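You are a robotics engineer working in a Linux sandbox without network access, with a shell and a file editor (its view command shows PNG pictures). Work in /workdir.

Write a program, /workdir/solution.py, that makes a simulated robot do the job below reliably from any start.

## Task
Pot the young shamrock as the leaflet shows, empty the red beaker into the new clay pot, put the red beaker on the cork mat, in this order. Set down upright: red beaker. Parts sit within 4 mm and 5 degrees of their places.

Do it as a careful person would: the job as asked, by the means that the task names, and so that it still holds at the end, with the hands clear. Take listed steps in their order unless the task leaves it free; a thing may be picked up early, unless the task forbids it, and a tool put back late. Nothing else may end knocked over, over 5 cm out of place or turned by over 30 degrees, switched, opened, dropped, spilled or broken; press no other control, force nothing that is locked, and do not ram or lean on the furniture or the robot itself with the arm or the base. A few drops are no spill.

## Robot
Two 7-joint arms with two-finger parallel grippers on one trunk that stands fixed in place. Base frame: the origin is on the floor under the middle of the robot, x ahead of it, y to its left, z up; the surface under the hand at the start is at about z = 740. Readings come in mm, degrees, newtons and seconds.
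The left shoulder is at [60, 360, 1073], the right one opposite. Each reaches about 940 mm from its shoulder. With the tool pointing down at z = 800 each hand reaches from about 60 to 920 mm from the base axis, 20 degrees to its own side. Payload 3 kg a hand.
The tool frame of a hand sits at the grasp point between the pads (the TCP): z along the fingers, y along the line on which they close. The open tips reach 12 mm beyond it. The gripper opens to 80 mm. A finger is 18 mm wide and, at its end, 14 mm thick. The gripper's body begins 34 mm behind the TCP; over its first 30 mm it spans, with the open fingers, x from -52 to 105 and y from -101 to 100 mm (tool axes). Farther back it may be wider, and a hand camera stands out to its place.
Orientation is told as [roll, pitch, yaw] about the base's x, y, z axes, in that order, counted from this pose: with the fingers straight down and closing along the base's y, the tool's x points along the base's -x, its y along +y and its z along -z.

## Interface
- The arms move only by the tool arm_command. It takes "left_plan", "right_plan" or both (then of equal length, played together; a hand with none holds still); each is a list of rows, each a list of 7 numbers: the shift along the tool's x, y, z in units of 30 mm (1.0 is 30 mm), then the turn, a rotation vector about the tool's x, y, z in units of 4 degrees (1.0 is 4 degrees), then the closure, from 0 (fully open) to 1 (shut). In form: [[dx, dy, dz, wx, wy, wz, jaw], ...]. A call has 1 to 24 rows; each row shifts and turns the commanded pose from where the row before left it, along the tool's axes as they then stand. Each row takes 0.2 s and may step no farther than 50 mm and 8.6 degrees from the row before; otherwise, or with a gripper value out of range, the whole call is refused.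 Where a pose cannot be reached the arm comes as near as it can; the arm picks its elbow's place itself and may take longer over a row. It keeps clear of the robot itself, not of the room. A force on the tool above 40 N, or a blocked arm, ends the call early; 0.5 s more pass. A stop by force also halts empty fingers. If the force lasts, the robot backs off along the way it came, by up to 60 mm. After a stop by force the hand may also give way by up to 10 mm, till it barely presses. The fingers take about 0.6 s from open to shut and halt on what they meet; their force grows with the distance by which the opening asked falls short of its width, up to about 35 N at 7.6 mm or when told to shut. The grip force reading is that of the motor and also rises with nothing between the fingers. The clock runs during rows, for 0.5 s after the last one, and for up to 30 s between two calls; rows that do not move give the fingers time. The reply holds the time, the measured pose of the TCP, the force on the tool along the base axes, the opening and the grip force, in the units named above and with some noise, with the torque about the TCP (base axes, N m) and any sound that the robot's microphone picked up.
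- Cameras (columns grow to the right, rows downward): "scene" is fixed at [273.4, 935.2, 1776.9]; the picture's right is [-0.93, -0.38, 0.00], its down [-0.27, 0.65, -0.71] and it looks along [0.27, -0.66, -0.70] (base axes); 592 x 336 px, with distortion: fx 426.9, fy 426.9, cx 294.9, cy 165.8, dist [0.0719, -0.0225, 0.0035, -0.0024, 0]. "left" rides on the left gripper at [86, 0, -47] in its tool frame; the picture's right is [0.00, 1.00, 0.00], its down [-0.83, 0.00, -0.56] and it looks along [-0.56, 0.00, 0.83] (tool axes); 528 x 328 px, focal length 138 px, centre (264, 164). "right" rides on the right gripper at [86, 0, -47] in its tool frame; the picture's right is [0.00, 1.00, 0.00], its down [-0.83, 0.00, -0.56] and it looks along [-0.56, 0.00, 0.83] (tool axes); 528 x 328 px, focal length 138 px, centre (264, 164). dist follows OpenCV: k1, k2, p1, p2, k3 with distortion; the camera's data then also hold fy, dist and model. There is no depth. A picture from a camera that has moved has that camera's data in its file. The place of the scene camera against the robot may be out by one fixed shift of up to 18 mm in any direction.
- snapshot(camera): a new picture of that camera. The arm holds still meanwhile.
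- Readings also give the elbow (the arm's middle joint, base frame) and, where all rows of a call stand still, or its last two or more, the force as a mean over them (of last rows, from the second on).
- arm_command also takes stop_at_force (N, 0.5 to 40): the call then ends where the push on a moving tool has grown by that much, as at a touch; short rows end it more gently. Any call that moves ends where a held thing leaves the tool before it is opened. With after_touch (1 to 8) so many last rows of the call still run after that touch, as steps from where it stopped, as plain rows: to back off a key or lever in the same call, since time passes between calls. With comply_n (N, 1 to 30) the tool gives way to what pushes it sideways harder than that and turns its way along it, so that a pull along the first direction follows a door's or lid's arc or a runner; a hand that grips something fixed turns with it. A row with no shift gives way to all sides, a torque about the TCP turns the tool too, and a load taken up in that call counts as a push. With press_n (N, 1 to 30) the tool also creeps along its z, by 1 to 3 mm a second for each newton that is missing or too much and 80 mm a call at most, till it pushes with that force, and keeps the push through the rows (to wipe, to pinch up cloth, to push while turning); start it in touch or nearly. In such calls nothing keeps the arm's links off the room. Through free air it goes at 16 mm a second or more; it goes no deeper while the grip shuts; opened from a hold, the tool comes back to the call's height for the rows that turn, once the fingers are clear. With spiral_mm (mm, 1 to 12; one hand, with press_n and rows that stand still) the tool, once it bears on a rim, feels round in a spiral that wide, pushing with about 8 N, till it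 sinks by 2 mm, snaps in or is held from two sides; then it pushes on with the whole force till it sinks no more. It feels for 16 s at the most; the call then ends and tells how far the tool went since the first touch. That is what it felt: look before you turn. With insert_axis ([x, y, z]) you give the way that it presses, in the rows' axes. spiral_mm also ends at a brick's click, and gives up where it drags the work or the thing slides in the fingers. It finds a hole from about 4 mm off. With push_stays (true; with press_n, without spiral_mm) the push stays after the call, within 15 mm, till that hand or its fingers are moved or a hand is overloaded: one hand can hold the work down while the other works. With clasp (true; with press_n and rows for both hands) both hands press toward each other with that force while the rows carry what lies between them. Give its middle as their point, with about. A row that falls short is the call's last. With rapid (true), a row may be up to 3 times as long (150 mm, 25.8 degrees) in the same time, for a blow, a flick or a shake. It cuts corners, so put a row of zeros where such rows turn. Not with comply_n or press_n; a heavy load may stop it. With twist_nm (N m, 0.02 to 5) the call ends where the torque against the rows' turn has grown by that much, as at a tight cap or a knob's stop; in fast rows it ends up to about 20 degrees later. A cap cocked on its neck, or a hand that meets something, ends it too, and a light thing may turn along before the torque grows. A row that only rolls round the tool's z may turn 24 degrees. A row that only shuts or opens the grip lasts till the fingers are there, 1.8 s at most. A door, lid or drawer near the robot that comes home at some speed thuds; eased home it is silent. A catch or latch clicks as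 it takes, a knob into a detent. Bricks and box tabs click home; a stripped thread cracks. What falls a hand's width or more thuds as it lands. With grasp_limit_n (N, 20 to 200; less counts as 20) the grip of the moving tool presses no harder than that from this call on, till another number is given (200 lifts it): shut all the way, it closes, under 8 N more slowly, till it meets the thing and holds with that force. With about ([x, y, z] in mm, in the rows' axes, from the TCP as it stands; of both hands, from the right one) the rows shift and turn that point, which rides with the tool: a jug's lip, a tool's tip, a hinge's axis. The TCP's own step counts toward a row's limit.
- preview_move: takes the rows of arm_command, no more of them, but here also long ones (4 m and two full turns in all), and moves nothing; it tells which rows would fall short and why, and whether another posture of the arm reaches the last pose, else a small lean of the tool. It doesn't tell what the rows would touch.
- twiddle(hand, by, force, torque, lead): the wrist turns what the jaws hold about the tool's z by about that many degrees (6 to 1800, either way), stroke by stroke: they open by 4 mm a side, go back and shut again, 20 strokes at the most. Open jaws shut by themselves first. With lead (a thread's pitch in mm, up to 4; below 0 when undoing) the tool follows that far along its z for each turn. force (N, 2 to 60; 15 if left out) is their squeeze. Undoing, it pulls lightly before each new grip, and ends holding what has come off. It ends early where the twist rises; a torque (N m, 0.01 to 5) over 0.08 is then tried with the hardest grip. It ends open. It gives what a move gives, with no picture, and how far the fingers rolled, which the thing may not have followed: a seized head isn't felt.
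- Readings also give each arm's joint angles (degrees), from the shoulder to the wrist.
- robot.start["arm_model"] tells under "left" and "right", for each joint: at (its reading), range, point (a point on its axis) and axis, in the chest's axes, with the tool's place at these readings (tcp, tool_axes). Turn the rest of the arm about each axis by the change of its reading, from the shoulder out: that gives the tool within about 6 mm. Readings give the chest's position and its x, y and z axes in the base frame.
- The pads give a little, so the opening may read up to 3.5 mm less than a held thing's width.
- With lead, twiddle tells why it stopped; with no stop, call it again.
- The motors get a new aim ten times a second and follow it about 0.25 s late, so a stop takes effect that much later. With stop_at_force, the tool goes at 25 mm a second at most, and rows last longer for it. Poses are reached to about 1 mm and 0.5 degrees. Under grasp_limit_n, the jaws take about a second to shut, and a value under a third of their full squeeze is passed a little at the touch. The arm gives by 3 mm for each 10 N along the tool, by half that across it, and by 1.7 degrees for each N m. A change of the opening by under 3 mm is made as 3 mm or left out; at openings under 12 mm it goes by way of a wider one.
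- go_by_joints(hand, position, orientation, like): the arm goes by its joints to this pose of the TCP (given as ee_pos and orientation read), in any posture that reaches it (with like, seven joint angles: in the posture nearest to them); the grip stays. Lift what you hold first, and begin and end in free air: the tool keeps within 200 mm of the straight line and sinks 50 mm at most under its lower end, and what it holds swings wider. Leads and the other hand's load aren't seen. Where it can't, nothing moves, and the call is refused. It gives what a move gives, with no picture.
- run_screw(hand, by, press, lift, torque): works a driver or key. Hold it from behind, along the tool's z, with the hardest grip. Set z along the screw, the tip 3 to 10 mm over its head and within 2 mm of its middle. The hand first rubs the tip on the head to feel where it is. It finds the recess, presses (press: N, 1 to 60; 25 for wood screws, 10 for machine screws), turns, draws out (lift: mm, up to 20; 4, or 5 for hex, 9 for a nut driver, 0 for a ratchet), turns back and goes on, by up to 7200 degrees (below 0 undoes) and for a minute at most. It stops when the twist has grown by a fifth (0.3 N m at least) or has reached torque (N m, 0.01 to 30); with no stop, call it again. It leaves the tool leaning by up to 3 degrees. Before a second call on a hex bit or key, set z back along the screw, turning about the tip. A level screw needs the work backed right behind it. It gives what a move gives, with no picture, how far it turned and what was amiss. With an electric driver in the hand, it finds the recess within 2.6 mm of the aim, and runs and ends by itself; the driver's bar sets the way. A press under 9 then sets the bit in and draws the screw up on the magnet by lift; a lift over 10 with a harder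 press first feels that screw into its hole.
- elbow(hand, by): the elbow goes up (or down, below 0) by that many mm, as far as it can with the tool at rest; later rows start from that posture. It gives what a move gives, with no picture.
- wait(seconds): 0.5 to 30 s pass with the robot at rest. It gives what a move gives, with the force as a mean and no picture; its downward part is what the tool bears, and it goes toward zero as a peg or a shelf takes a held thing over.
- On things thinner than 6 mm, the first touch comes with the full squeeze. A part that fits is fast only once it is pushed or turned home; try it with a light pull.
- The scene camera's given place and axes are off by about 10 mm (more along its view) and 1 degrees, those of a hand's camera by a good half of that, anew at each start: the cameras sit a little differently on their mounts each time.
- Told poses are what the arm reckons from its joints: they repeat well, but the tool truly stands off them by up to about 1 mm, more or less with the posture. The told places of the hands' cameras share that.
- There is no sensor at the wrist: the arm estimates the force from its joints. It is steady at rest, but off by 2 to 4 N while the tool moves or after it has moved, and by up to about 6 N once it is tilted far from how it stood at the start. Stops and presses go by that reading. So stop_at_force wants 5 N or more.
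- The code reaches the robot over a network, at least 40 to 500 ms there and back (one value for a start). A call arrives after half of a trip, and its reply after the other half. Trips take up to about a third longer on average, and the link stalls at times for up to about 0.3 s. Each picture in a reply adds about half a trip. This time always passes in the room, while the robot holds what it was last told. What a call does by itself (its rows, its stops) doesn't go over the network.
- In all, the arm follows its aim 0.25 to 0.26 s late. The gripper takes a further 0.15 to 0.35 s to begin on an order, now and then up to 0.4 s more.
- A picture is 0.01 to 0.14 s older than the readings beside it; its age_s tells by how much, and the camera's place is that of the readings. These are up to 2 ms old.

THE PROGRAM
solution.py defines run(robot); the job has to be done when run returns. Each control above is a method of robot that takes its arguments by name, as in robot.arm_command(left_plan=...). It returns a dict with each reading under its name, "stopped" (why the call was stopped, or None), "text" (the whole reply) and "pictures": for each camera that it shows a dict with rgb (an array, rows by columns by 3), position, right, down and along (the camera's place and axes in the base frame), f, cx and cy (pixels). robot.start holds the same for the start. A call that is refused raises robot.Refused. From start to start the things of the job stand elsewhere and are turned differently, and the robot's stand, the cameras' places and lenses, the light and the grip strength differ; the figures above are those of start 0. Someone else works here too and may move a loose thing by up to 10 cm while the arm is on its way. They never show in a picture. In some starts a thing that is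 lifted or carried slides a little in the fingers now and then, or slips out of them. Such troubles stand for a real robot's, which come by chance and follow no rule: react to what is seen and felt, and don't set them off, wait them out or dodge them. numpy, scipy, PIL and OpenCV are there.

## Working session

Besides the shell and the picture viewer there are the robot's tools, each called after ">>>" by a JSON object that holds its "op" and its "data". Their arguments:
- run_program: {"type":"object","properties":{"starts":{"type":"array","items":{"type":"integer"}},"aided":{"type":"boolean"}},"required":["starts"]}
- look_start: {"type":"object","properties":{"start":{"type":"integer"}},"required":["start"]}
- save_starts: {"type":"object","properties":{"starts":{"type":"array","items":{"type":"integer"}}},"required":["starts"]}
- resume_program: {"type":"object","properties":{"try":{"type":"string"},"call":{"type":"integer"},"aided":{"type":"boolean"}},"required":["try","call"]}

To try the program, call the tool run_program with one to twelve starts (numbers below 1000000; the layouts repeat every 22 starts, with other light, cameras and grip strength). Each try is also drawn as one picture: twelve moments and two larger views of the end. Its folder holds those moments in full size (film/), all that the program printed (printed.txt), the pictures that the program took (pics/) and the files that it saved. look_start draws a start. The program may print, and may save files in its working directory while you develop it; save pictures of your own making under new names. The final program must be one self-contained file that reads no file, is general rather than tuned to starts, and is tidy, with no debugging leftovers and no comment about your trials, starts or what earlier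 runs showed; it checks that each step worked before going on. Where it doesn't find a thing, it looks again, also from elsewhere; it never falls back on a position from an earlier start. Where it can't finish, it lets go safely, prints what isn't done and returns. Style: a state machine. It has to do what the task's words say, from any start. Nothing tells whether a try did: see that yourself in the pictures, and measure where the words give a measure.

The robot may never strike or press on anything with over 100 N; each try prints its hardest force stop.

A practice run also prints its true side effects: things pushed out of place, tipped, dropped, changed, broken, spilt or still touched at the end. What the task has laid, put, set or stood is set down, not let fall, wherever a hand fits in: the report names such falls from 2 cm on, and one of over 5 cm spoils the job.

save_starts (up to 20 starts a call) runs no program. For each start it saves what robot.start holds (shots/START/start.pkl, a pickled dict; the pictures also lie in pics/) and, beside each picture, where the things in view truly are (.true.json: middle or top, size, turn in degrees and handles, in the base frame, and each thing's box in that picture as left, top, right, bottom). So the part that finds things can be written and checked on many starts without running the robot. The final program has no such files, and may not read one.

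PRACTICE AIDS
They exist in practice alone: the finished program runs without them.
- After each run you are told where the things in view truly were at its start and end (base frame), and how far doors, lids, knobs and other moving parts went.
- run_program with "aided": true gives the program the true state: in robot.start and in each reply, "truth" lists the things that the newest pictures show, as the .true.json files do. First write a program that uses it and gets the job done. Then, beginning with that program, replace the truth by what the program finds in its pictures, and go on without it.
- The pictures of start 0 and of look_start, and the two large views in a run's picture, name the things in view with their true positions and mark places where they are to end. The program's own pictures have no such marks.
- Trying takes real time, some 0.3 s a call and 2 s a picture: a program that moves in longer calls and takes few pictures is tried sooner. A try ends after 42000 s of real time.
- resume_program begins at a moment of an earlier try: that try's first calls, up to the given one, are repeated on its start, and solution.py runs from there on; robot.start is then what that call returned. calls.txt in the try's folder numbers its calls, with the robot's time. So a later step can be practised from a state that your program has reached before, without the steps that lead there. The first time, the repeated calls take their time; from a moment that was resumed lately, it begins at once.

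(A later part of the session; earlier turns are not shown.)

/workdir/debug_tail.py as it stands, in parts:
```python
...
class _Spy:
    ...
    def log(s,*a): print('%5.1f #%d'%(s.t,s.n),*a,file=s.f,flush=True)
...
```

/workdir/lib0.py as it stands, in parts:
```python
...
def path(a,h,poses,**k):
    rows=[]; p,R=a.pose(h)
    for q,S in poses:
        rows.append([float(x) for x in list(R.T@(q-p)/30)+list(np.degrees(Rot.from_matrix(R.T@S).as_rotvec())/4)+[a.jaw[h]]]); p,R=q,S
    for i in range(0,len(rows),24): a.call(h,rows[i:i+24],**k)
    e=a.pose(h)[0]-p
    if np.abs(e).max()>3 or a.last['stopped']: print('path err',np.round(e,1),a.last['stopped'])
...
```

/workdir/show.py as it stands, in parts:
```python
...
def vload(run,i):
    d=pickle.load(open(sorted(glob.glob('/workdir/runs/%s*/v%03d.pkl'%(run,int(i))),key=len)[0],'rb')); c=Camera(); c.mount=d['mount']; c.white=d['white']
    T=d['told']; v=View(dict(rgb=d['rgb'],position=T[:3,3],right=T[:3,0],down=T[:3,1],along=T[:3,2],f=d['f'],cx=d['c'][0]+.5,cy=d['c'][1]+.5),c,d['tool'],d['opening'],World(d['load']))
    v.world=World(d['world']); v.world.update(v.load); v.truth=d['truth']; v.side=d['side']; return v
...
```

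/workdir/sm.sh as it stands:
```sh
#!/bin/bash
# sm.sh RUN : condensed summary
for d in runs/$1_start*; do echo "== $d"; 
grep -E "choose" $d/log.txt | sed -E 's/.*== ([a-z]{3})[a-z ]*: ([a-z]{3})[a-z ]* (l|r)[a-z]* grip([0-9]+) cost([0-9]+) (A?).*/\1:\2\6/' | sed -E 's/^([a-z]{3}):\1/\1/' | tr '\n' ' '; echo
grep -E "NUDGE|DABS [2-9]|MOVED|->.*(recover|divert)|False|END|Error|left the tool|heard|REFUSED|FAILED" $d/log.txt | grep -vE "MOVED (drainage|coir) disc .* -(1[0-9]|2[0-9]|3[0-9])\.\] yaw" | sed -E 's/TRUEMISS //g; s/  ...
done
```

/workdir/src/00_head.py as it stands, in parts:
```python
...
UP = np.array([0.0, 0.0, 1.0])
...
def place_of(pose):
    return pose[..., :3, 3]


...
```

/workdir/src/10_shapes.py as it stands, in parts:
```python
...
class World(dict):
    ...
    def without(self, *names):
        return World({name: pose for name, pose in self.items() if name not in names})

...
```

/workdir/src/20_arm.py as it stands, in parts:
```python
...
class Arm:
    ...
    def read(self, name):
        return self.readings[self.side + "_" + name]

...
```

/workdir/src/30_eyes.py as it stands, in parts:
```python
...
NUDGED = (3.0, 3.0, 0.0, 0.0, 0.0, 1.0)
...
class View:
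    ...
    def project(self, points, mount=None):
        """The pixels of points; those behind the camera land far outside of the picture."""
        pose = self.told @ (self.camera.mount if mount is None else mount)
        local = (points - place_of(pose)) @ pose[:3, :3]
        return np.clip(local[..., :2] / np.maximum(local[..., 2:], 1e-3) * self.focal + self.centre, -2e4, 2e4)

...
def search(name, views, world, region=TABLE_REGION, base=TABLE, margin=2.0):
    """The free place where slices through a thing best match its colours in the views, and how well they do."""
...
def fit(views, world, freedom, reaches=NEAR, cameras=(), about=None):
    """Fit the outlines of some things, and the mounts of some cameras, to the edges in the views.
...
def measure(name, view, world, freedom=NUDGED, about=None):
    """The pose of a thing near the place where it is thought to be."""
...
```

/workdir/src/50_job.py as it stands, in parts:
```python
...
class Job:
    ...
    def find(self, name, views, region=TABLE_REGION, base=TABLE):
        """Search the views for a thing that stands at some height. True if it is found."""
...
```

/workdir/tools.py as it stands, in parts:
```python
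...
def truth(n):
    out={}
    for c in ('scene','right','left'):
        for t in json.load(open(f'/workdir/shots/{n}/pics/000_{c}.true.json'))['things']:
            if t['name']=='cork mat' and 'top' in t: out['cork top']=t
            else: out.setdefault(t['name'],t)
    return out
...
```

View /workdir/tmp/a.png

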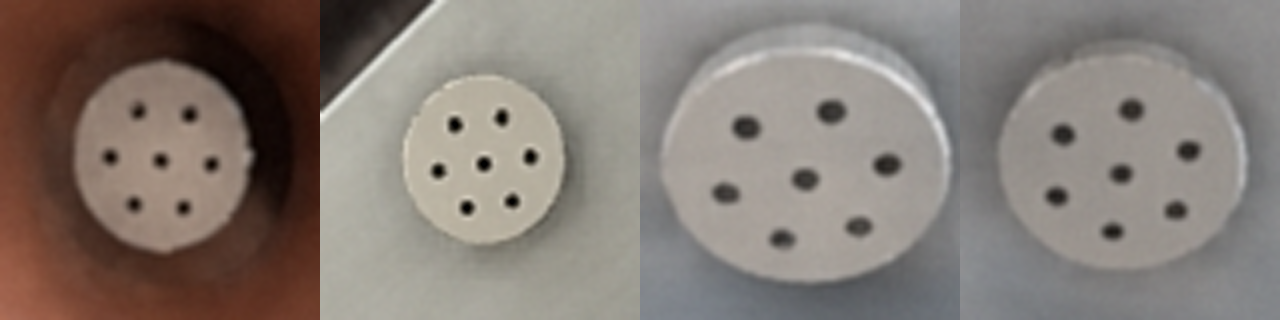

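>>> {"op": "run_program", "data": {"starts": [337,338,339,340], "aided": true}}

```text
start 337: the program ran to its end; ended at 611 s after 316 calls; force stops 0; side effects: none; picture: runs/121_start337/film.png
truly, at the start (base frame, mm): wooden pot stand middle [790.0, 17.0, 750.0], turned -84.0 degrees; yellow name label middle [616.0, -98.0, 769.0], turned -112.0 degrees; glazed saucer middle [758.0, 406.0, 753.0], turned 171.0 degrees; new clay pot middle [734.0, 223.0, 783.0], turned -177.0 degrees; drainage disc middle [604.0, 92.0, 746.0], turned 88.0 degrees; coir disc middle [615.0, 495.0, 747.0], turned -107.0 degrees; young shamrock middle [840.0, -154.0, 763.0], turned 45.0 degrees; red beaker middle [663.0, -397.0, 810.0], turned 152.0 degrees; cork mat top [589.0, -211.0, 745.0], turned 91.0 degrees; cork mat middle [589.0, -211.0, 743.0], turned 91.0 degrees; little label block middle [616.0, -98.0, 750.0], turned -112.0 degrees; third young leaf tuft middle [818.0, -166.0, 838.0], turned to 0.0 degrees (shut -45.0, open 60.0); second young leaf tuft middle [820.0, -134.0, 834.0], turned to 0.0 degrees (shut -45.0, open 60.0)
truly, at the end (base frame, mm): wooden pot stand middle [764.0, 31.0, 750.0], turned -84.0 degrees; yellow name label middle [677.0, 21.0, 769.0], turned -84.0 degrees; glazed saucer middle [780.0, 32.0, 759.0], turned 147.0 degrees; new clay pot middle [779.0, 33.0, 795.0], turned 114.0 degrees; young shamrock middle [781.0, 33.0, 807.0], turned 52.0 degrees; red beaker middle [587.0, -213.0, 816.0], turned -139.0 degrees; cork mat top [588.0, -213.0, 745.0], turned 91.0 degrees
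truly, parts that move: third young leaf tuft turns from -45 (shut) to 60 (open) degrees: 0 at the start, -0.7 to 0.2 on the way, -0.3 at the end; second young leaf tuft turns from -45 (shut) to 60 (open) degrees: 0 at the start, -22.1 to 0 on the way, -0.5 at the end; first young leaf tuft turns from -45 (shut) to 60 (open) degrees: 0 at the start, -5.2 to 0.7 on the way, -0.7 at the end; fifth young leaf tuft turns from -45 (shut) to 60 (open) degrees: 0 at the start, 0 to 0 on the way, -0 at the end; fourth young leaf tuft turns from -45 (shut) to 60 (open) degrees: 0 at the start, -11 to 0 on the way, -0.3 at the end

start 338: the program ran to its end; ended at 700 s after 337 calls; force stops 0; side effects: none; picture: runs/121_start338/film.png
truly, at the start (base frame, mm): wooden pot stand middle [644.0, -73.0, 750.0], turned -92.0 degrees; yellow name label middle [609.0, -264.0, 769.0], turned -98.0 degrees; glazed saucer middle [855.0, 298.0, 753.0], turned -52.0 degrees; new clay pot middle [633.0, 181.0, 783.0], turned 176.0 degrees; drainage disc middle [805.0, 76.0, 746.0], turned 131.0 degrees; coir disc middle [857.0, -25.0, 747.0], turned -115.0 degrees; young shamrock middle [901.0, -130.0, 763.0], turned -116.0 degrees; red beaker middle [705.0, -257.0, 810.0], turned -72.0 degrees; cork mat top [732.0, -480.0, 745.0], turned -73.0 degrees; little label block middle [609.0, -264.0, 750.0], turned -98.0 degrees
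truly, at the end (base frame, mm): wooden pot stand middle [644.0, -73.0, 750.0], turned -92.0 degrees; yellow name label middle [556.0, -69.0, 769.0], turned -92.0 degrees; glazed saucer middle [660.0, -74.0, 759.0], turned -111.0 degrees; new clay pot middle [661.0, -73.0, 795.0], turned 175.0 degrees; young shamrock middle [660.0, -72.0, 807.0], turned -122.0 degrees; red beaker middle [732.0, -481.0, 816.0], turned 143.0 degrees; cork mat top [732.0, -480.0, 745.0], turned -73.0 degrees
truly, parts that move: fourth young leaf tuft turns from -45 (shut) to 60 (open) degrees: 0 at the start, -35.8 to 0 on the way, -0.6 at the end; fifth young leaf tuft turns from -45 (shut) to 60 (open) degrees: 0 at the start, -5.4 to 0 on the way, -0.7 at the end; third young leaf tuft turns from -45 (shut) to 60 (open) degrees: 0 at the start, 0 to 2.1 on the way, 0.3 at the end; first young leaf tuft turns from -45 (shut) to 60 (open) degrees: 0 at the start, -17.4 to 0 on the way, -0 at the end; second young leaf tuft turns from -45 (shut) to 60 (open) degrees: 0 at the start, -21.3 to 0 on the way, -0.6 at the end

start 339: the program ran to its end; ended at 673 s after 316 calls; force stops 0; side effects: none; picture: runs/121_start339/film.png
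truly, at the start (base frame, mm): wooden pot stand middle [608.0, 9.0, 750.0], turned -2.0 degrees; yellow name label middle [612.0, -154.0, 769.0], turned -101.0 degrees; glazed saucer middle [620.0, 215.0, 753.0], turned -87.0 degrees; new clay pot middle [828.0, 218.0, 783.0], turned -86.0 degrees; drainage disc middle [716.0, 345.0, 746.0], turned -166.0 degrees; coir disc middle [884.0, 352.0, 747.0], turned 17.0 degrees; young shamrock middle [746.0, 82.0, 763.0], turned -90.0 degrees; red beaker middle [750.0, -309.0, 810.0], turned -45.0 degrees; cork mat top [611.0, -377.0, 745.0], turned -118.0 degrees; little label block middle [612.0, -154.0, 750.0], turned -101.0 degrees; fourth young leaf tuft middle [725.0, 98.0, 836.0], turned to 0.0 degrees (shut -45.0, open 60.0); third young leaf tuft middle [753.0, 107.0, 838.0], turned to 0.0 degrees (shut -45.0, open 60.0); fifth young leaf tuft middle [723.0, 67.0, 834.0], turned to 0.0 degrees (shut -45.0, open 60.0); cork mat middle [611.0, -377.0, 743.0], turned -118.0 degrees; second young leaf tuft middle [774.0, 82.0, 834.0], turned to 0.0 degrees (shut -45.0, open 60.0); first young leaf tuft middle [754.0, 54.0, 830.0], turned to 0.0 degrees (shut -45.0, open 60.0)
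truly, at the end (base frame, mm): wooden pot stand middle [608.0, 9.0, 750.0], turned -2.0 degrees; yellow name label middle [605.0, -78.0, 769.0], turned -3.0 degrees; glazed saucer middle [608.0, 23.0, 759.0], turned -90.0 degrees; new clay pot middle [609.0, 23.0, 795.0], turned -133.0 degrees; coir disc middle [607.0, 24.0, 777.0], turned 60.0 degrees; young shamrock middle [606.0, 25.0, 807.0], turned -32.0 degrees; red beaker middle [613.0, -378.0, 816.0], turned 152.0 degrees; cork mat top [611.0, -377.0, 745.0], turned -118.0 degrees; cork mat middle [611.0, -377.0, 743.0], turned -118.0 degrees
truly, parts that move: fourth young leaf tuft turns from -45 (shut) to 60 (open) degrees: 0 at the start, -0.7 to 0 on the way, -0.7 at the end; third young leaf tuft turns from -45 (shut) to 60 (open) degrees: 0 at the start, 0 to 0.1 on the way, 0.1 at the end; fifth young leaf tuft turns from -45 (shut) to 60 (open) degrees: 0 at the start, -31.4 to 0 on the way, -0.5 at the end; second young leaf tuft turns from -45 (shut) to 60 (open) degrees: 0 at the start, -17.9 to 0 on the way, -0.4 at the end; first young leaf tuft turns from -45 (shut) to 60 (open) degrees: 0 at the start, -1.9 to 0 on the way, -0.4 at the end

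start 340: the program ran to its end; ended at 1098 s after 578 calls; force stops 0; side effects: none; picture: runs/121_start340/film.png
truly, at the start (base frame, mm): wooden pot stand middle [811.0, -80.0, 750.0], turned -161.0 degrees; yellow name label middle [648.0, -86.0, 769.0], turned -95.0 degrees; glazed saucer middle [614.0, 257.0, 753.0], turned -95.0 degrees; new clay pot middle [815.0, 277.0, 783.0], turned 168.0 degrees; drainage disc middle [599.0, 392.0, 746.0], turned 75.0 degrees; coir disc middle [842.0, 442.0, 747.0], turned 24.0 degrees; young shamrock middle [781.0, -320.0, 763.0], turned 138.0 degrees; red beaker middle [557.0, -79.0, 810.0], turned -76.0 degrees; cork mat top [616.0, -222.0, 745.0], turned -95.0 degrees; first young leaf tuft middle [755.0, -307.0, 830.0], turned to 0.0 degrees (shut -45.0, open 60.0); fifth young leaf tuft middle [785.0, -293.0, 834.0], turned to 0.0 degrees (shut -45.0, open 60.0); second young leaf tuft middle [763.0, -341.0, 834.0], turned to 0.0 degrees (shut -45.0, open 60.0); third young leaf tuft middle [795.0, -342.0, 838.0], turned to 0.0 degrees (shut -45.0, open 60.0); fourth young leaf tuft middle [807.0, -315.0, 836.0], turned to 0.0 degrees (shut -45.0, open 60.0)
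truly, at the end (base frame, mm): wooden pot stand middle [811.0, -80.0, 750.0], turned -161.0 degrees; yellow name label middle [783.0, 2.0, 769.0], turned -163.0 degrees; glazed saucer middle [817.0, -96.0, 759.0], turned -153.0 degrees; new clay pot middle [816.0, -95.0, 795.0], turned 142.0 degrees; young shamrock middle [817.0, -95.0, 807.0], turned 136.0 degrees; red beaker middle [616.0, -224.0, 816.0], turned -91.0 degrees; cork mat top [615.0, -222.0, 745.0], turned -95.0 degrees
truly, parts that move: first young leaf tuft turns from -45 (shut) to 60 (open) degrees: 0 at the start, -0.9 to 0 on the way, -0.6 at the end; fifth young leaf tuft turns from -45 (shut) to 60 (open) degrees: 0 at the start, -34.6 to 0 on the way, -0.7 at the end; second young leaf tuft turns from -45 (shut) to 60 (open) degrees: 0 at the start, -17.8 to 0 on the way, -0.6 at the end; third young leaf tuft turns from -45 (shut) to 60 (open) degrees: 0 at the start, 0 to 0 on the way, -0 at the end; fourth young leaf tuft turns from -45 (shut) to 60 (open) degrees: 0 at the start, 0 to 0 on the way, -0 at the end
```

```bash
cd /workdir; ./sm.sh 121 200
```

```text
== runs/121_start337
sau:staA sau:potA sau pot dra coi sha lab soi:bea bea 
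534.5 #265    MOVED beaker [591.0, -212.0, 821.0] [ 9.  9. -5.] yaw 10.0 tilt 0 arm_command tcp [ -4.   3. -22.] -> [ -4.   3. -22.]
535.8 #266    MOVED beaker [600.0, -203.0, 816.0] [-5. -9.  0.] yaw 2.0 tilt 0 arm_command tcp [-13.  -6. -17.] -> [-13.  -6. -17.]
610.6 #316 END todo [] [] sauc (0.7,0.0) z746 pot (-0.4,-0.9) z752 drai (-0.1,2.1) z759 coir (-1.2,1.2) z771 sham (-0.2,1.1) z784 labe (0.9,-0.1) z747 beak (0.0,1.0) z746
== runs/121_start338
sau pot dra coi:shaA coi coi sha lab soi:bea bea 
255.2 #132 carry -> divert 
700.0 #337 END todo [] [] sauc (0.4,0.0) z746 pot (-0.6,1.0) z752 drai (-0.6,2.0) z759 coir (-1.6,1.0) z771 sham (-1.6,-0.0) z784 labe (-0.9,-0.6) z747 beak (1.0,-0.3) z746
== runs/121_start339
sau pot dra dra:lab coi sha sha lab soi:bea 
219.6 #109    MOVED drainage disc [607.0, 27.0, 765.0] [ 2. -3.  0.] yaw 0.0 tilt 0 arm_command tcp [-4. 10. 44.] -> [-2.  7. 45.]
223.8 #111 NUDGE drainage disc (-1.6,2.0) z759 > (0.5,-1.0) z759 way 3.6 az -66 divert (0.5,-2.0) z752
673.0 #316 END todo [] [] sauc (-0.5,-2.0) z746 pot (0.5,-2.0) z752 drai (0.5,-1.0) z759 coir (-1.5,-1.0) z771 sham (-2.6,-0.1) z784 labe (0.0,0.4) z747 beak (-0.1,2.2) z746
== runs/121_start340
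sau pot draA dra coiA coi coi:lab coi:lab coi:lab coi:lab sha sha lab:beaA lab soi:bea bea bea 
381.3 #190    MOVED coir disc [817.0, -94.0, 777.0] [-3. -3.  0.] yaw 0.0 tilt 0 arm_command tcp [ 7.  5. 43.] -> [ 4.  2. 43.]
385.3 #192 NUDGE coir disc (-2.1,-0.5) z771 > (2.7,1.1) z771 way 3.6 az 22 divert (0.2,-0.2) z752
456.4 #229    MOVED coir disc [816.0, -96.0, 777.0] [3. 1. 0.] yaw 0.0 tilt 0 arm_command tcp [-8. -6. 44.] -> [-5. -6. 44.]
460.6 #231 NUDGE coir disc (2.7,1.1) z771 > (-2.7,0.8) z771 way 3.7 az 191 divert (0.2,-0.2) z752
528.4 #267    MOVED coir disc [817.0, -95.0, 777.0] [-2. -2.  0.] yaw 0.0 tilt 0 arm_command tcp [ 9.  4. 44.] -> [ 5.  2. 45.]
532.2 #269 NUDGE coir disc (-2.7,0.8) z771 > (1.8,1.4) z771 way 3.3 az 5 divert (0.2,-0.2) z752
600.0 #303    MOVED coir disc [815.0, -97.0, 777.0] [3. 2. 0.] yaw 0.0 tilt 0 arm_command tcp [ -6.  -5. 125.] -> [-7. -5. 45.]
605.8 #306 NUDGE coir disc (1.8,1.4) z771 > (-3.0,-0.2) z771 way 3.1 az 191 divert (0.2,-0.2) z752
977.0 #494    MOVED beaker [617.0, -222.0, 817.0] [ 3. 13.  0.] yaw -11.0 tilt 3 arm_command tcp [ -2.   1. -12.] -> [ -2.   1. -12.]
978.4 #495    MOVED beaker [620.0, -209.0, 817.0] [-8. -8. -1.] yaw -2.0 tilt 0 arm_command tcp [ -5. -12. -12.] -> [ -5. -12. -12.]
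1020.8 #527    MOVED beaker [617.0, -223.0, 816.0] [-15.   3.   0.] yaw 18.0 tilt 0 arm_command tcp [ -1.   4. -13.] -> [ -1.   4. -13.]
1022.1 #528    MOVED beaker [602.0, -220.0, 816.0] [9. 4. 0.] yaw 1.0 tilt 0 arm_command tcp [ 14.   0. -13.] -> [ 14.   0. -12.]
1097.6 #578 END todo [] [] sauc (-0.5,1.1) z746 pot (0.2,-0.2) z752 drai (-0.5,1.1) z759 coir (-4.0,0.2) z771 sham (-0.8,0.1) z784 labe (-0.2,0.9) z747 beak (1.9,1.2) z746
```

```bash
cd /workdir; cat > /tmp/nu.py <<'EOF'
import re,glob,numpy as np,sys
for d in sorted(glob.glob('/workdir/runs/*/log.txt')):
    r=d.split('/')[-2]
    if int(r[:3])<106: continue
    L=open(d).read().split('\n')
    for i,l in enumerate(L):
        m=re.search(r'NUDGE (\w+) disc TRUEMISS \((\S+),(\S+)\).*?> TRUEMISS \((\S+),(\S+)\).*way (\S+) az (\S+)',l)
        if not m: continue
        a,b=np.array(m.group(2,3),float),np.array(m.group(4,5),float); w,az=float(m.group(6)),np.radians(float(m.group(7))); u=np.array([np.cos(az),np.sin(az)])
        wu=[x for x in L[:i] if 'weigh_up' in x][-1]; ch=[x for x in L[:i] if '==' in x][-1]
        sb=[x for x in L[:i] if 'SEEN' in x][-1]; sa=[x for x in L[i:] if 'SEEN' in x][:1]
        g=lambda s:np.array(re.search(r'seen \((\S+),(\S+)\)',s).groups(),float)
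        try: ds=g(sa[0])-g(sb)
        except Exception: ds=np.zeros(2)
        print(r[:3],r[9:],m.group(1)[:4],re.search(r'(left|right) grip\d+',ch).group(0),'want %.1f got %.1f seen %.1f (side %.1f) over %.1f'%(w-1,(b-a)@u,ds@u,np.cross(np.append(u,0),np.append(ds,0))[2],ds@u-w+1),wu[wu.find('o5'):][:95])
EOF
python3 /tmp/nu.py
```

```text
106 0 coir right grip8 want 1.2 got 2.2 seen 0.0 (side -0.0) over -1.2 o55.2 priore(-0.6,-0.8,-0.0 y-0 t28/26) s0.97/96 e(-0.5,-0.7,-0.2 y-0 t28/26) 
106 2 drai left grip5 want 1.5 got 0.8 seen 0.0 (side 0.0) over -1.5 o55.2 priore(0.9,0.2,-0.3 y1 t24/24) s0.94/127 e(0.5,-0.1,-0.3 y1 t24/24) 
106 6 drai right grip8 want 1.3 got 2.2 seen 0.0 (side 0.0) over -1.3 o55.1 priore(-0.8,-0.1,0.1 y-0 t28/26) s1.00/99 e(-0.6,-0.3,0.1 y-0 t28/26) 
106 7 drai left grip5 want 3.1 got 0.0 seen 0.0 (side 0.0) over -3.1 o55.1 priore(0.3,0.3,-0.3 y0 t28/29) s0.93/136 e(0.5,0.2,-1.0 y0 t27/29) Traceback (most recent call last):
  File "/tmp/nu.py", line 11, in <module>
    sb=[x for x in L[:i] if 'SEEN' in x][-1]; sa=[x for x in L[i:] if 'SEEN' in x][:1]
       ~~~~~~~~~~~~~~~~~~~~~~~~~~~~~~~~~^^^^
IndexError: list index out of range
```

```bash
cd /workdir; sed -i 's/if int(r\[:3\])<106/if int(r[:3])<108/' /tmp/nu.py; python3 /tmp/nu.py; python3 /tmp/fin.py 112 | head -5; sed -n '/coir disc: label/,/SEEN/p' runs/121_start340/log.txt | head -28 | cut -c1-150
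```

```text
112_start313 [1.5 1.5 3.1 2.9 2.6 0.4 1. ] {'drai': [-0.5, -2.6, -1.0, -2.9]}
113_start324 [2.2 1.3 3.3 1.7 1.3 1.8 1.5] {'drai': [-1.1, -1.4, -1.6, -1.1]}
119_start331 [0.1 1.9 2.9 3.5 2.1 1.3 1.5] {'coir': [-1.4, -2.7, -1.6, -3.1]}
119_start332 [0.9 2.1 3.5 2.7 1.  0.4 1. ] {'drai': [1.2, -2.0, 1.7, -2.1]}
121_start340 [1.2 0.3 1.2 4.  0.8 0.9 2.2] {'coir': [-2.9, -0.1, -3.0, -0.2]}
346.9 #170 choose == coir disc: label right grip8 cost12  (0s cpu)
358.9 #175 confirm v51 label True s1.00/81 e(0.2,0.9,-0.3 y-0) 
361.0 #177 confirm v52 label True s1.00/98 e(0.4,0.7,-0.3 y-0) 
363.1 #179 confirm v53 label True s1.00/116 e(1.1,1.2,-0.3 y-0) 
368.1 #183 weigh_up v54 True o55.0 priore(0.1,0.3,-0.2 y-0) s0.94/96 e(-0.1,0.3,-0.6 y-0 t1/0) 
368.1 #183 grasp open 55.0 -> carry intool [-0.1  0.  -0.7] 
372.2 #185 weigh_up v55 True o55.0 priore(0.5,0.3,-1.3 y1 t32/31) s0.99/96 e(0.9,0.7,-0.9 y1 t33/31) 
372.2 #185 confirm v55 stand True s1.00/151 e(0.1,-0.7,0.1 y-0) 
372.2 #185 confirm v55 pot True s0.97/202 e(-0.6,-0.6,-0.8) 
373.9 #187 weigh_up v56 True o55.0 priore(0.5,0.9,0.8 y-0 t32/31) s0.97/96 e(0.4,0.9,0.7 y0 t32/31) 
373.9 #187 confirm v56 stand True s1.00/149 e(-0.0,-0.2,0.1 y-0) 
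373.9 #187 confirm v56 pot True s0.96/202 e(-0.8,-0.2,-0.8) 
381.3 #190    MOVED coir disc [817.0, -94.0, 777.0] [-3. -3.  0.] yaw 0.0 tilt 0 arm_command tcp [ 7.  5. 43.] -> [ 4.  2. 43.]
385.3 #192 NUDGE coir disc TRUEMISS (-2.1,-0.5) z771 tilt0 > TRUEMISS (2.7,1.1) z771 tilt0 way 3.6 az 22 divert TRUEMISS (0.2,-0.2) z752 tilt0
388.9 #194 weigh_up v57 True o55.0 priore(1.0,0.6,-0.1 y-0 t0/1) s1.00/97 e(0.7,0.7,-0.4 y-0 t0/1) 
388.9 #194 confirm v57 block True s1.00/80 e(-0.3,0.9,0.5) 
395.1 #197 DABS 1 [-0.3 -0.8] tilt 1
400.1 #200 REL labe g8 o55.0 t0 0.1 -0.2 0.3 > 0.1 -0.2 0.3
400.1 #200 set_down -> check goal z747 TRUEMISS (154.8,39.5) z747 tilt0 
409.9 #205 watch v58 doubted {'coir disc'} 
409.9 #205 examine v58 label True s0.97/31 e(0.1,1.5,-0.3 y1) 
413.4 #207 watch v59 doubted {'coir disc'} 
413.4 #207 confirm v59 stand True s0.97/112 e(0.4,1.1,0.1 y-0) 
413.4 #207 examine v59 coir disc True s1.00/90 e(0.0,0.6,0.0) 
413.4 #207 SEEN coir disc 3.3 seen (3.1,1.5) TRUEMISS (2.7,1.1) z771 tilt0 yaw -161
413.4 #207 choose == coir disc: label right grip8 cost18  (1s cpu)
424.9 #212 confirm v60 label True s1.00/79 e(-0.3,1.2,-0.3 y1) 
426.9 #214 confirm v61 label True s1.00/98 e(-0.1,1.2,-0.3 y1) Traceback (most recent call last):
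  File "/tmp/nu.py", line 11, in <module>
    sb=[x for x in L[:i] if 'SEEN' in x][-1]; sa=[x for x in L[i:] if 'SEEN' in x][:1]
       ~~~~~~~~~~~~~~~~~~~~~~~~~~~~~~~~~^^^^
IndexError: list index out of range
```

```bash
cd /workdir; sed -i "s/if 'SEEN' in x\]\[-1\]; sa/if 'SEEN' in x][-1:]; sa/; s/g(sa\[0\])-g(sb)/g(sa[0])-g(sb[0])/" /tmp/nu.py; python3 /tmp/nu.py | cut -c1-190
```

```text
108 308 coir right grip8 want 2.7 got 4.1 seen 0.0 (side -0.0) over -2.7 o55.0 priore(-1.3,-0.7,-1.2 y0 t28/28) s0.93/105 e(-1.5,-0.8,-0.7 y0 t29/28) 
108 310 coir left grip3 want 3.1 got 2.1 seen 0.0 (side 0.0) over -3.1 o55.2 priore(-0.6,0.6,-1.7 y-0 t28/30) s0.80/127 e(-0.7,0.6,-1.6 y-0 t28/30) 
108 314 drai right grip7 want 2.6 got 2.0 seen 0.0 (side -0.0) over -2.6 o55.1 priore(-0.5,0.2,-0.9 y0 t28/27) s0.93/95 e(-0.9,0.2,-0.1 y0 t28/27) 
108 314 coir right grip8 want 3.1 got 5.0 seen 0.0 (side -0.0) over -3.1 o55.1 priore(-0.7,0.3,-0.1 y0 t28/26) s0.92/90 e(-0.8,0.3,-0.4 y0 t29/26) 
109 312 coir right grip8 want 3.3 got 4.5 seen 5.4 (side 0.0) over 2.1 o55.1 priore(-0.2,-1.0,-0.4 y-0 t28/26) s1.00/104 e(-0.2,-1.1,-0.3 y-0 t28/26) 
109 316 coir left grip0 want 5.0 got 6.4 seen 6.5 (side -0.4) over 1.5 o56.1 priore(-0.5,-0.3,0.7 y-0 t28/27) s0.90/140 e(-0.6,-0.4,0.4 y-0 t28/27) 
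109 317 drai right grip7 want 2.6 got 2.2 seen 2.2 (side 0.3) over -0.4 o55.2 priore(-0.2,0.7,1.0 y1 t28/26) s0.99/104 e(0.3,0.4,-0.4 y1 t28/26) 
109 319 drai right grip8 want 3.1 got 2.2 seen 2.2 (side 0.1) over -0.9 o55.4 priore(-0.4,0.3,2.4 y-0 t28/24) s1.00/96 e(0.8,-0.0,1.1 y-0 t26/24) 
112 317 coir left grip3 want 3.3 got 0.0 seen 0.3 (side 0.0) over -3.0 o55.5 priore(0.8,-0.5,-1.5 y1 t28/30) s0.95/122 e(1.0,-0.5,-1.9 y1 t27/30) 
112 317 coir left grip0 want 2.5 got 2.1 seen 1.7 (side 0.0) over -0.8 o56.0 priore(-0.1,-1.0,-1.1 y0 t28/28) s0.94/129 e(-0.4,-0.9,-0.7 y0 t28/28) 
112 322 coir right grip7 want 3.1 got 6.1 seen 6.7 (side 0.1) over 3.6 o55.1 priore(1.5,0.5,-0.6 y1 t28/26) s1.00/101 e(1.4,0.4,-0.7 y1 t28/26) 
112 322 coir right grip8 want 4.7 got 4.1 seen 4.1 (side -0.5) over -0.6 o55.1 priore(0.2,0.5,-0.7 y0 t28/26) s0.96/95 e(0.3,0.5,-0.6 y0 t27/26) 
113 326 drai right grip8 want 2.5 got 3.1 seen 2.5 (side 0.4) over 0.0 o55.4 priore(0.2,-0.8,-1.3 y-0 t28/27) s0.99/98 e(0.0,-0.4,-1.1 y-0 t29/27) 
113 327 coir left grip7 want 5.0 got 5.0 seen 4.2 (side 0.2) over -0.8 o54.7 priore(0.9,1.1,5.1 y-0 t28/25) s0.86/118 e(0.8,2.5,0.7 y-0 t29/25) 
113 327 coir left grip4 want 3.2 got 1.2 seen 1.6 (side -0.0) over -1.6 o55.1 priore(0.1,0.2,-0.7 y0 t28/29) s0.96/142 e(0.1,-0.0,-0.5 y0 t28/29) 
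119 327 coir left grip0 want 3.9 got 4.0 seen 3.5 (side -0.2) over -0.4 o55.9 priore(0.4,0.0,0.3 y1 t28/28) s0.85/148 e(0.3,-0.1,0.3 y1 t28/28) 
119 330 drai right grip8 want 3.1 got 2.0 seen 2.0 (side -0.1) over -1.1 o55.3 priore(-0.6,-0.1,-0.5 y-1 t28/27) s0.99/98 e(-0.6,-0.1,-0.2 y-1 t28/27) 
119 331 coir right grip7 want 3.3 got 5.7 seen 5.9 (side -0.2) over 2.6 o55.0 priore(1.0,0.5,-0.4 y0 t28/26) s0.99/91 e(1.2,0.2,-0.3 y0 t28/26) 
120 333 coir left grip0 want 3.8 got 2.1 seen 2.1 (side 0.1) over -1.7 o56.0 priore(-0.0,0.4,-0.2 y-0 t28/28) s0.91/120 e(0.0,0.4,-0.2 y-0 t28/28) 
120 336 drai right grip8 want 3.3 got 3.2 seen 3.0 (side -0.1) over -0.3 o55.1 priore(-2.2,1.4,-1.1 y0 t28/27) s0.99/116 e(-2.5,1.4,-0.7 y0 t28/27) 
121 339 drai right grip7 want 2.6 got 3.6 seen 3.8 (side 0.8) over 1.2 o55.3 priore(-1.0,1.4,-0.7 y-0 t28/26) s0.97/116 e(-0.9,1.4,-0.8 y-0 t28/26) 
121 340 coir right grip8 want 2.6 got 5.0 seen 5.9 (side 0.3) over 3.3 o55.0 priore(0.5,0.9,0.8 y-0 t32/31) s0.97/96 e(0.4,0.9,0.7 y0 t32/31) 
121 340 coir right grip8 want 2.7 got 5.4 seen 5.9 (side 0.1) over 3.2 o55.0 priore(-1.1,-0.6,-0.5 y1 t28/26) s0.95/94 e(-1.2,-0.7,-0.3 y1 t28/26) 
121 340 coir right grip8 want 2.3 got 4.5 seen 5.2 (side 0.3) over 2.9 o55.0 priore(0.5,-0.3,-0.5 y0 t32/31) s0.93/95 e(0.6,-0.2,-0.2 y0 t32/31) 
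121 340 coir right grip8 want 2.1 got 5.0 seen 5.5 (side 0.1) over 3.4 o55.0 priore(0.3,0.1,-0.3 y1 t28/27) s0.99/96 e(-0.3,-0.3,0.1 y1 t29/27) 
```

```bash
cd /workdir; cat > /tmp/nu2.py <<'EOF'
import re,glob,sys
sys.path.insert(0,'/workdir')
from show import *
ims=[]
for d in sorted(glob.glob('/workdir/runs/*/log.txt')):
    r=d.split('/')[-2]
    if int(r[:3])<109: continue
    L=open(d).read().split('\n')
    for i,l in enumerate(L):
        m=re.search(r'NUDGE (\w+ disc)',l)
        if not m: continue
        k=m.group(1); j=max(n for n in range(i) if 'grasp open' in L[n]); out=''
        for x in [x for x in L[j:i] if 'weigh_up' in x][-2:]:
            v=vload(r,re.search(r'v(\d+)',x).group(1)); w=v.world.without('label'); f=measure(k,v,w); g=f if k[0]=='d' else fit([v],w,{k:NUDGED})[k]
            t=np.array(v.truth[k]['centre'][:2]); out+=' | s%.2f/%d e%s fixed %s'%(f.support,f.count,np.round(place_of(f.pose)[:2]-t,1),np.round(place_of(g.pose)[:2]-t,1))
        print(r[:3],r[9:],k[:4],np.round(v.eye-place_of(w[k])),out)
        c=v.project(place_of(w[k])[None]+UP*12)[0].astype(int); im=cv2.copyMakeBorder(v.rgb.astype(np.uint8),50,50,50,50,0); ims.append(cv2.resize(im[c[1]:c[1]+100,c[0]:c[0]+100],(170,170)))
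ims+=[ims[0]*0]*(-len(ims)%7); cv2.imwrite('tmp/a.png',np.vstack([np.hstack(ims[k:k+7]) for k in range(0,len(ims),7)])[...,::-1])
EOF
python3 /tmp/nu2.py
```

```text
109 312 coir [-32.  60. 186.]  | s0.84/89 e[-0.4  0.4] fixed [-0.5  0.4] | s0.82/88 e[-1.  -0.2] fixed [-1.  -0.2]
109 316 coir [-70. -52. 183.]  | s0.76/62 e[-0.6 -0.5] fixed [-0.6 -0.6]
109 317 drai [ 64. -47. 166.]  | s0.90/3600 e[-0.3  0.6] fixed [-0.3  0.6]
109 319 drai [ 70. -17. 198.]  | s0.87/3600 e[-0.5 -0.4] fixed [-0.5 -0.4]
112 317 coir [-81.   7. 198.]  | s0.68/41 e[ 1.2 -1. ] fixed [ 1.1 -1. ] | s0.50/38 e[ 1.3 -1.1] fixed [ 0.7 -1.1]
112 317 coir [-93.  15. 181.]  | s0.91/57 e[ 0.4 -0.4] fixed [ 0.3 -0.4]
112 322 coir [-82. -12. 160.]  | s0.86/97 e[1.2 0.2] fixed [1.1 0.2] | s0.91/97 e[ 1.4 -0.1] fixed [ 1. -0.]
112 322 coir [ 74.   9. 181.]  | s0.74/88 e[-0.2  0.8] fixed [-0.2  0.8]
113 326 drai [ 14. -73. 194.]  | s0.81/3600 e[-0.4 -0.5] fixed [-0.4 -0.5]
113 327 coir [-13.  75. 165.]  | s0.91/99 e[-0.1 -0. ] fixed [-0.1  0.1]
113 327 coir [ 12. -68. 204.]  | s0.76/34 e[-0.7  0.8] fixed [-0.7  0.9] | s0.64/33 e[-0.6  0.1] fixed [-0.6  0.1]
119 327 coir [-82. -33. 171.]  | s0.70/60 e[0.7 0.1] fixed [0.8 0.1] | s0.61/61 e[0.6 0. ] fixed [ 0.6 -0.1]
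119 330 drai [ 75.  -1. 194.]  | s0.86/3600 e[-0.4  0. ] fixed [-0.4  0. ]
119 331 coir [-57.  62. 177.]  | s0.87/91 e[-0.8 -0.5] fixed [-0.9 -0.5]
120 333 coir [-98.   7. 197.]  | s0.56/55 e[ 0.  -0.4] fixed [-0.2 -0.4] | s0.49/55 e[-1.1 -0.2] fixed [-1.2 -0.3]
120 336 drai [ 64. -24. 182.]  | s0.80/3600 e[-1.2  0.4] fixed [-1.2  0.4]
121 339 drai [ 28. -68. 146.]  | s0.78/3600 e[0.2 1.8] fixed [0.2 1.8] | s0.78/3600 e[-0.1  1.9] fixed [-0.1  1.9]
121 340 coir [-66. -52. 164.]  | s0.84/93 e[0.1 0.5] fixed [0.1 0.4] | s0.83/92 e[-0.2  0.8] fixed [0. 1.]
121 340 coir [ 69.  37. 181.]  | s0.80/88 e[ 0.5 -0.6] fixed [ 0.3 -0.7] | s0.79/86 e[ 0.6 -0.6] fixed [ 0.4 -0.7]
121 340 coir [-79. -30. 149.]  | s0.79/99 e[0.7 1.2] fixed [0.8 1.2] | s0.85/98 e[-0.   0.9] fixed [0.2 1. ]
121 340 coir [ 69.  38. 180.]  | s0.78/87 e[-0.5  0.6] fixed [-0.8  0.5]
```

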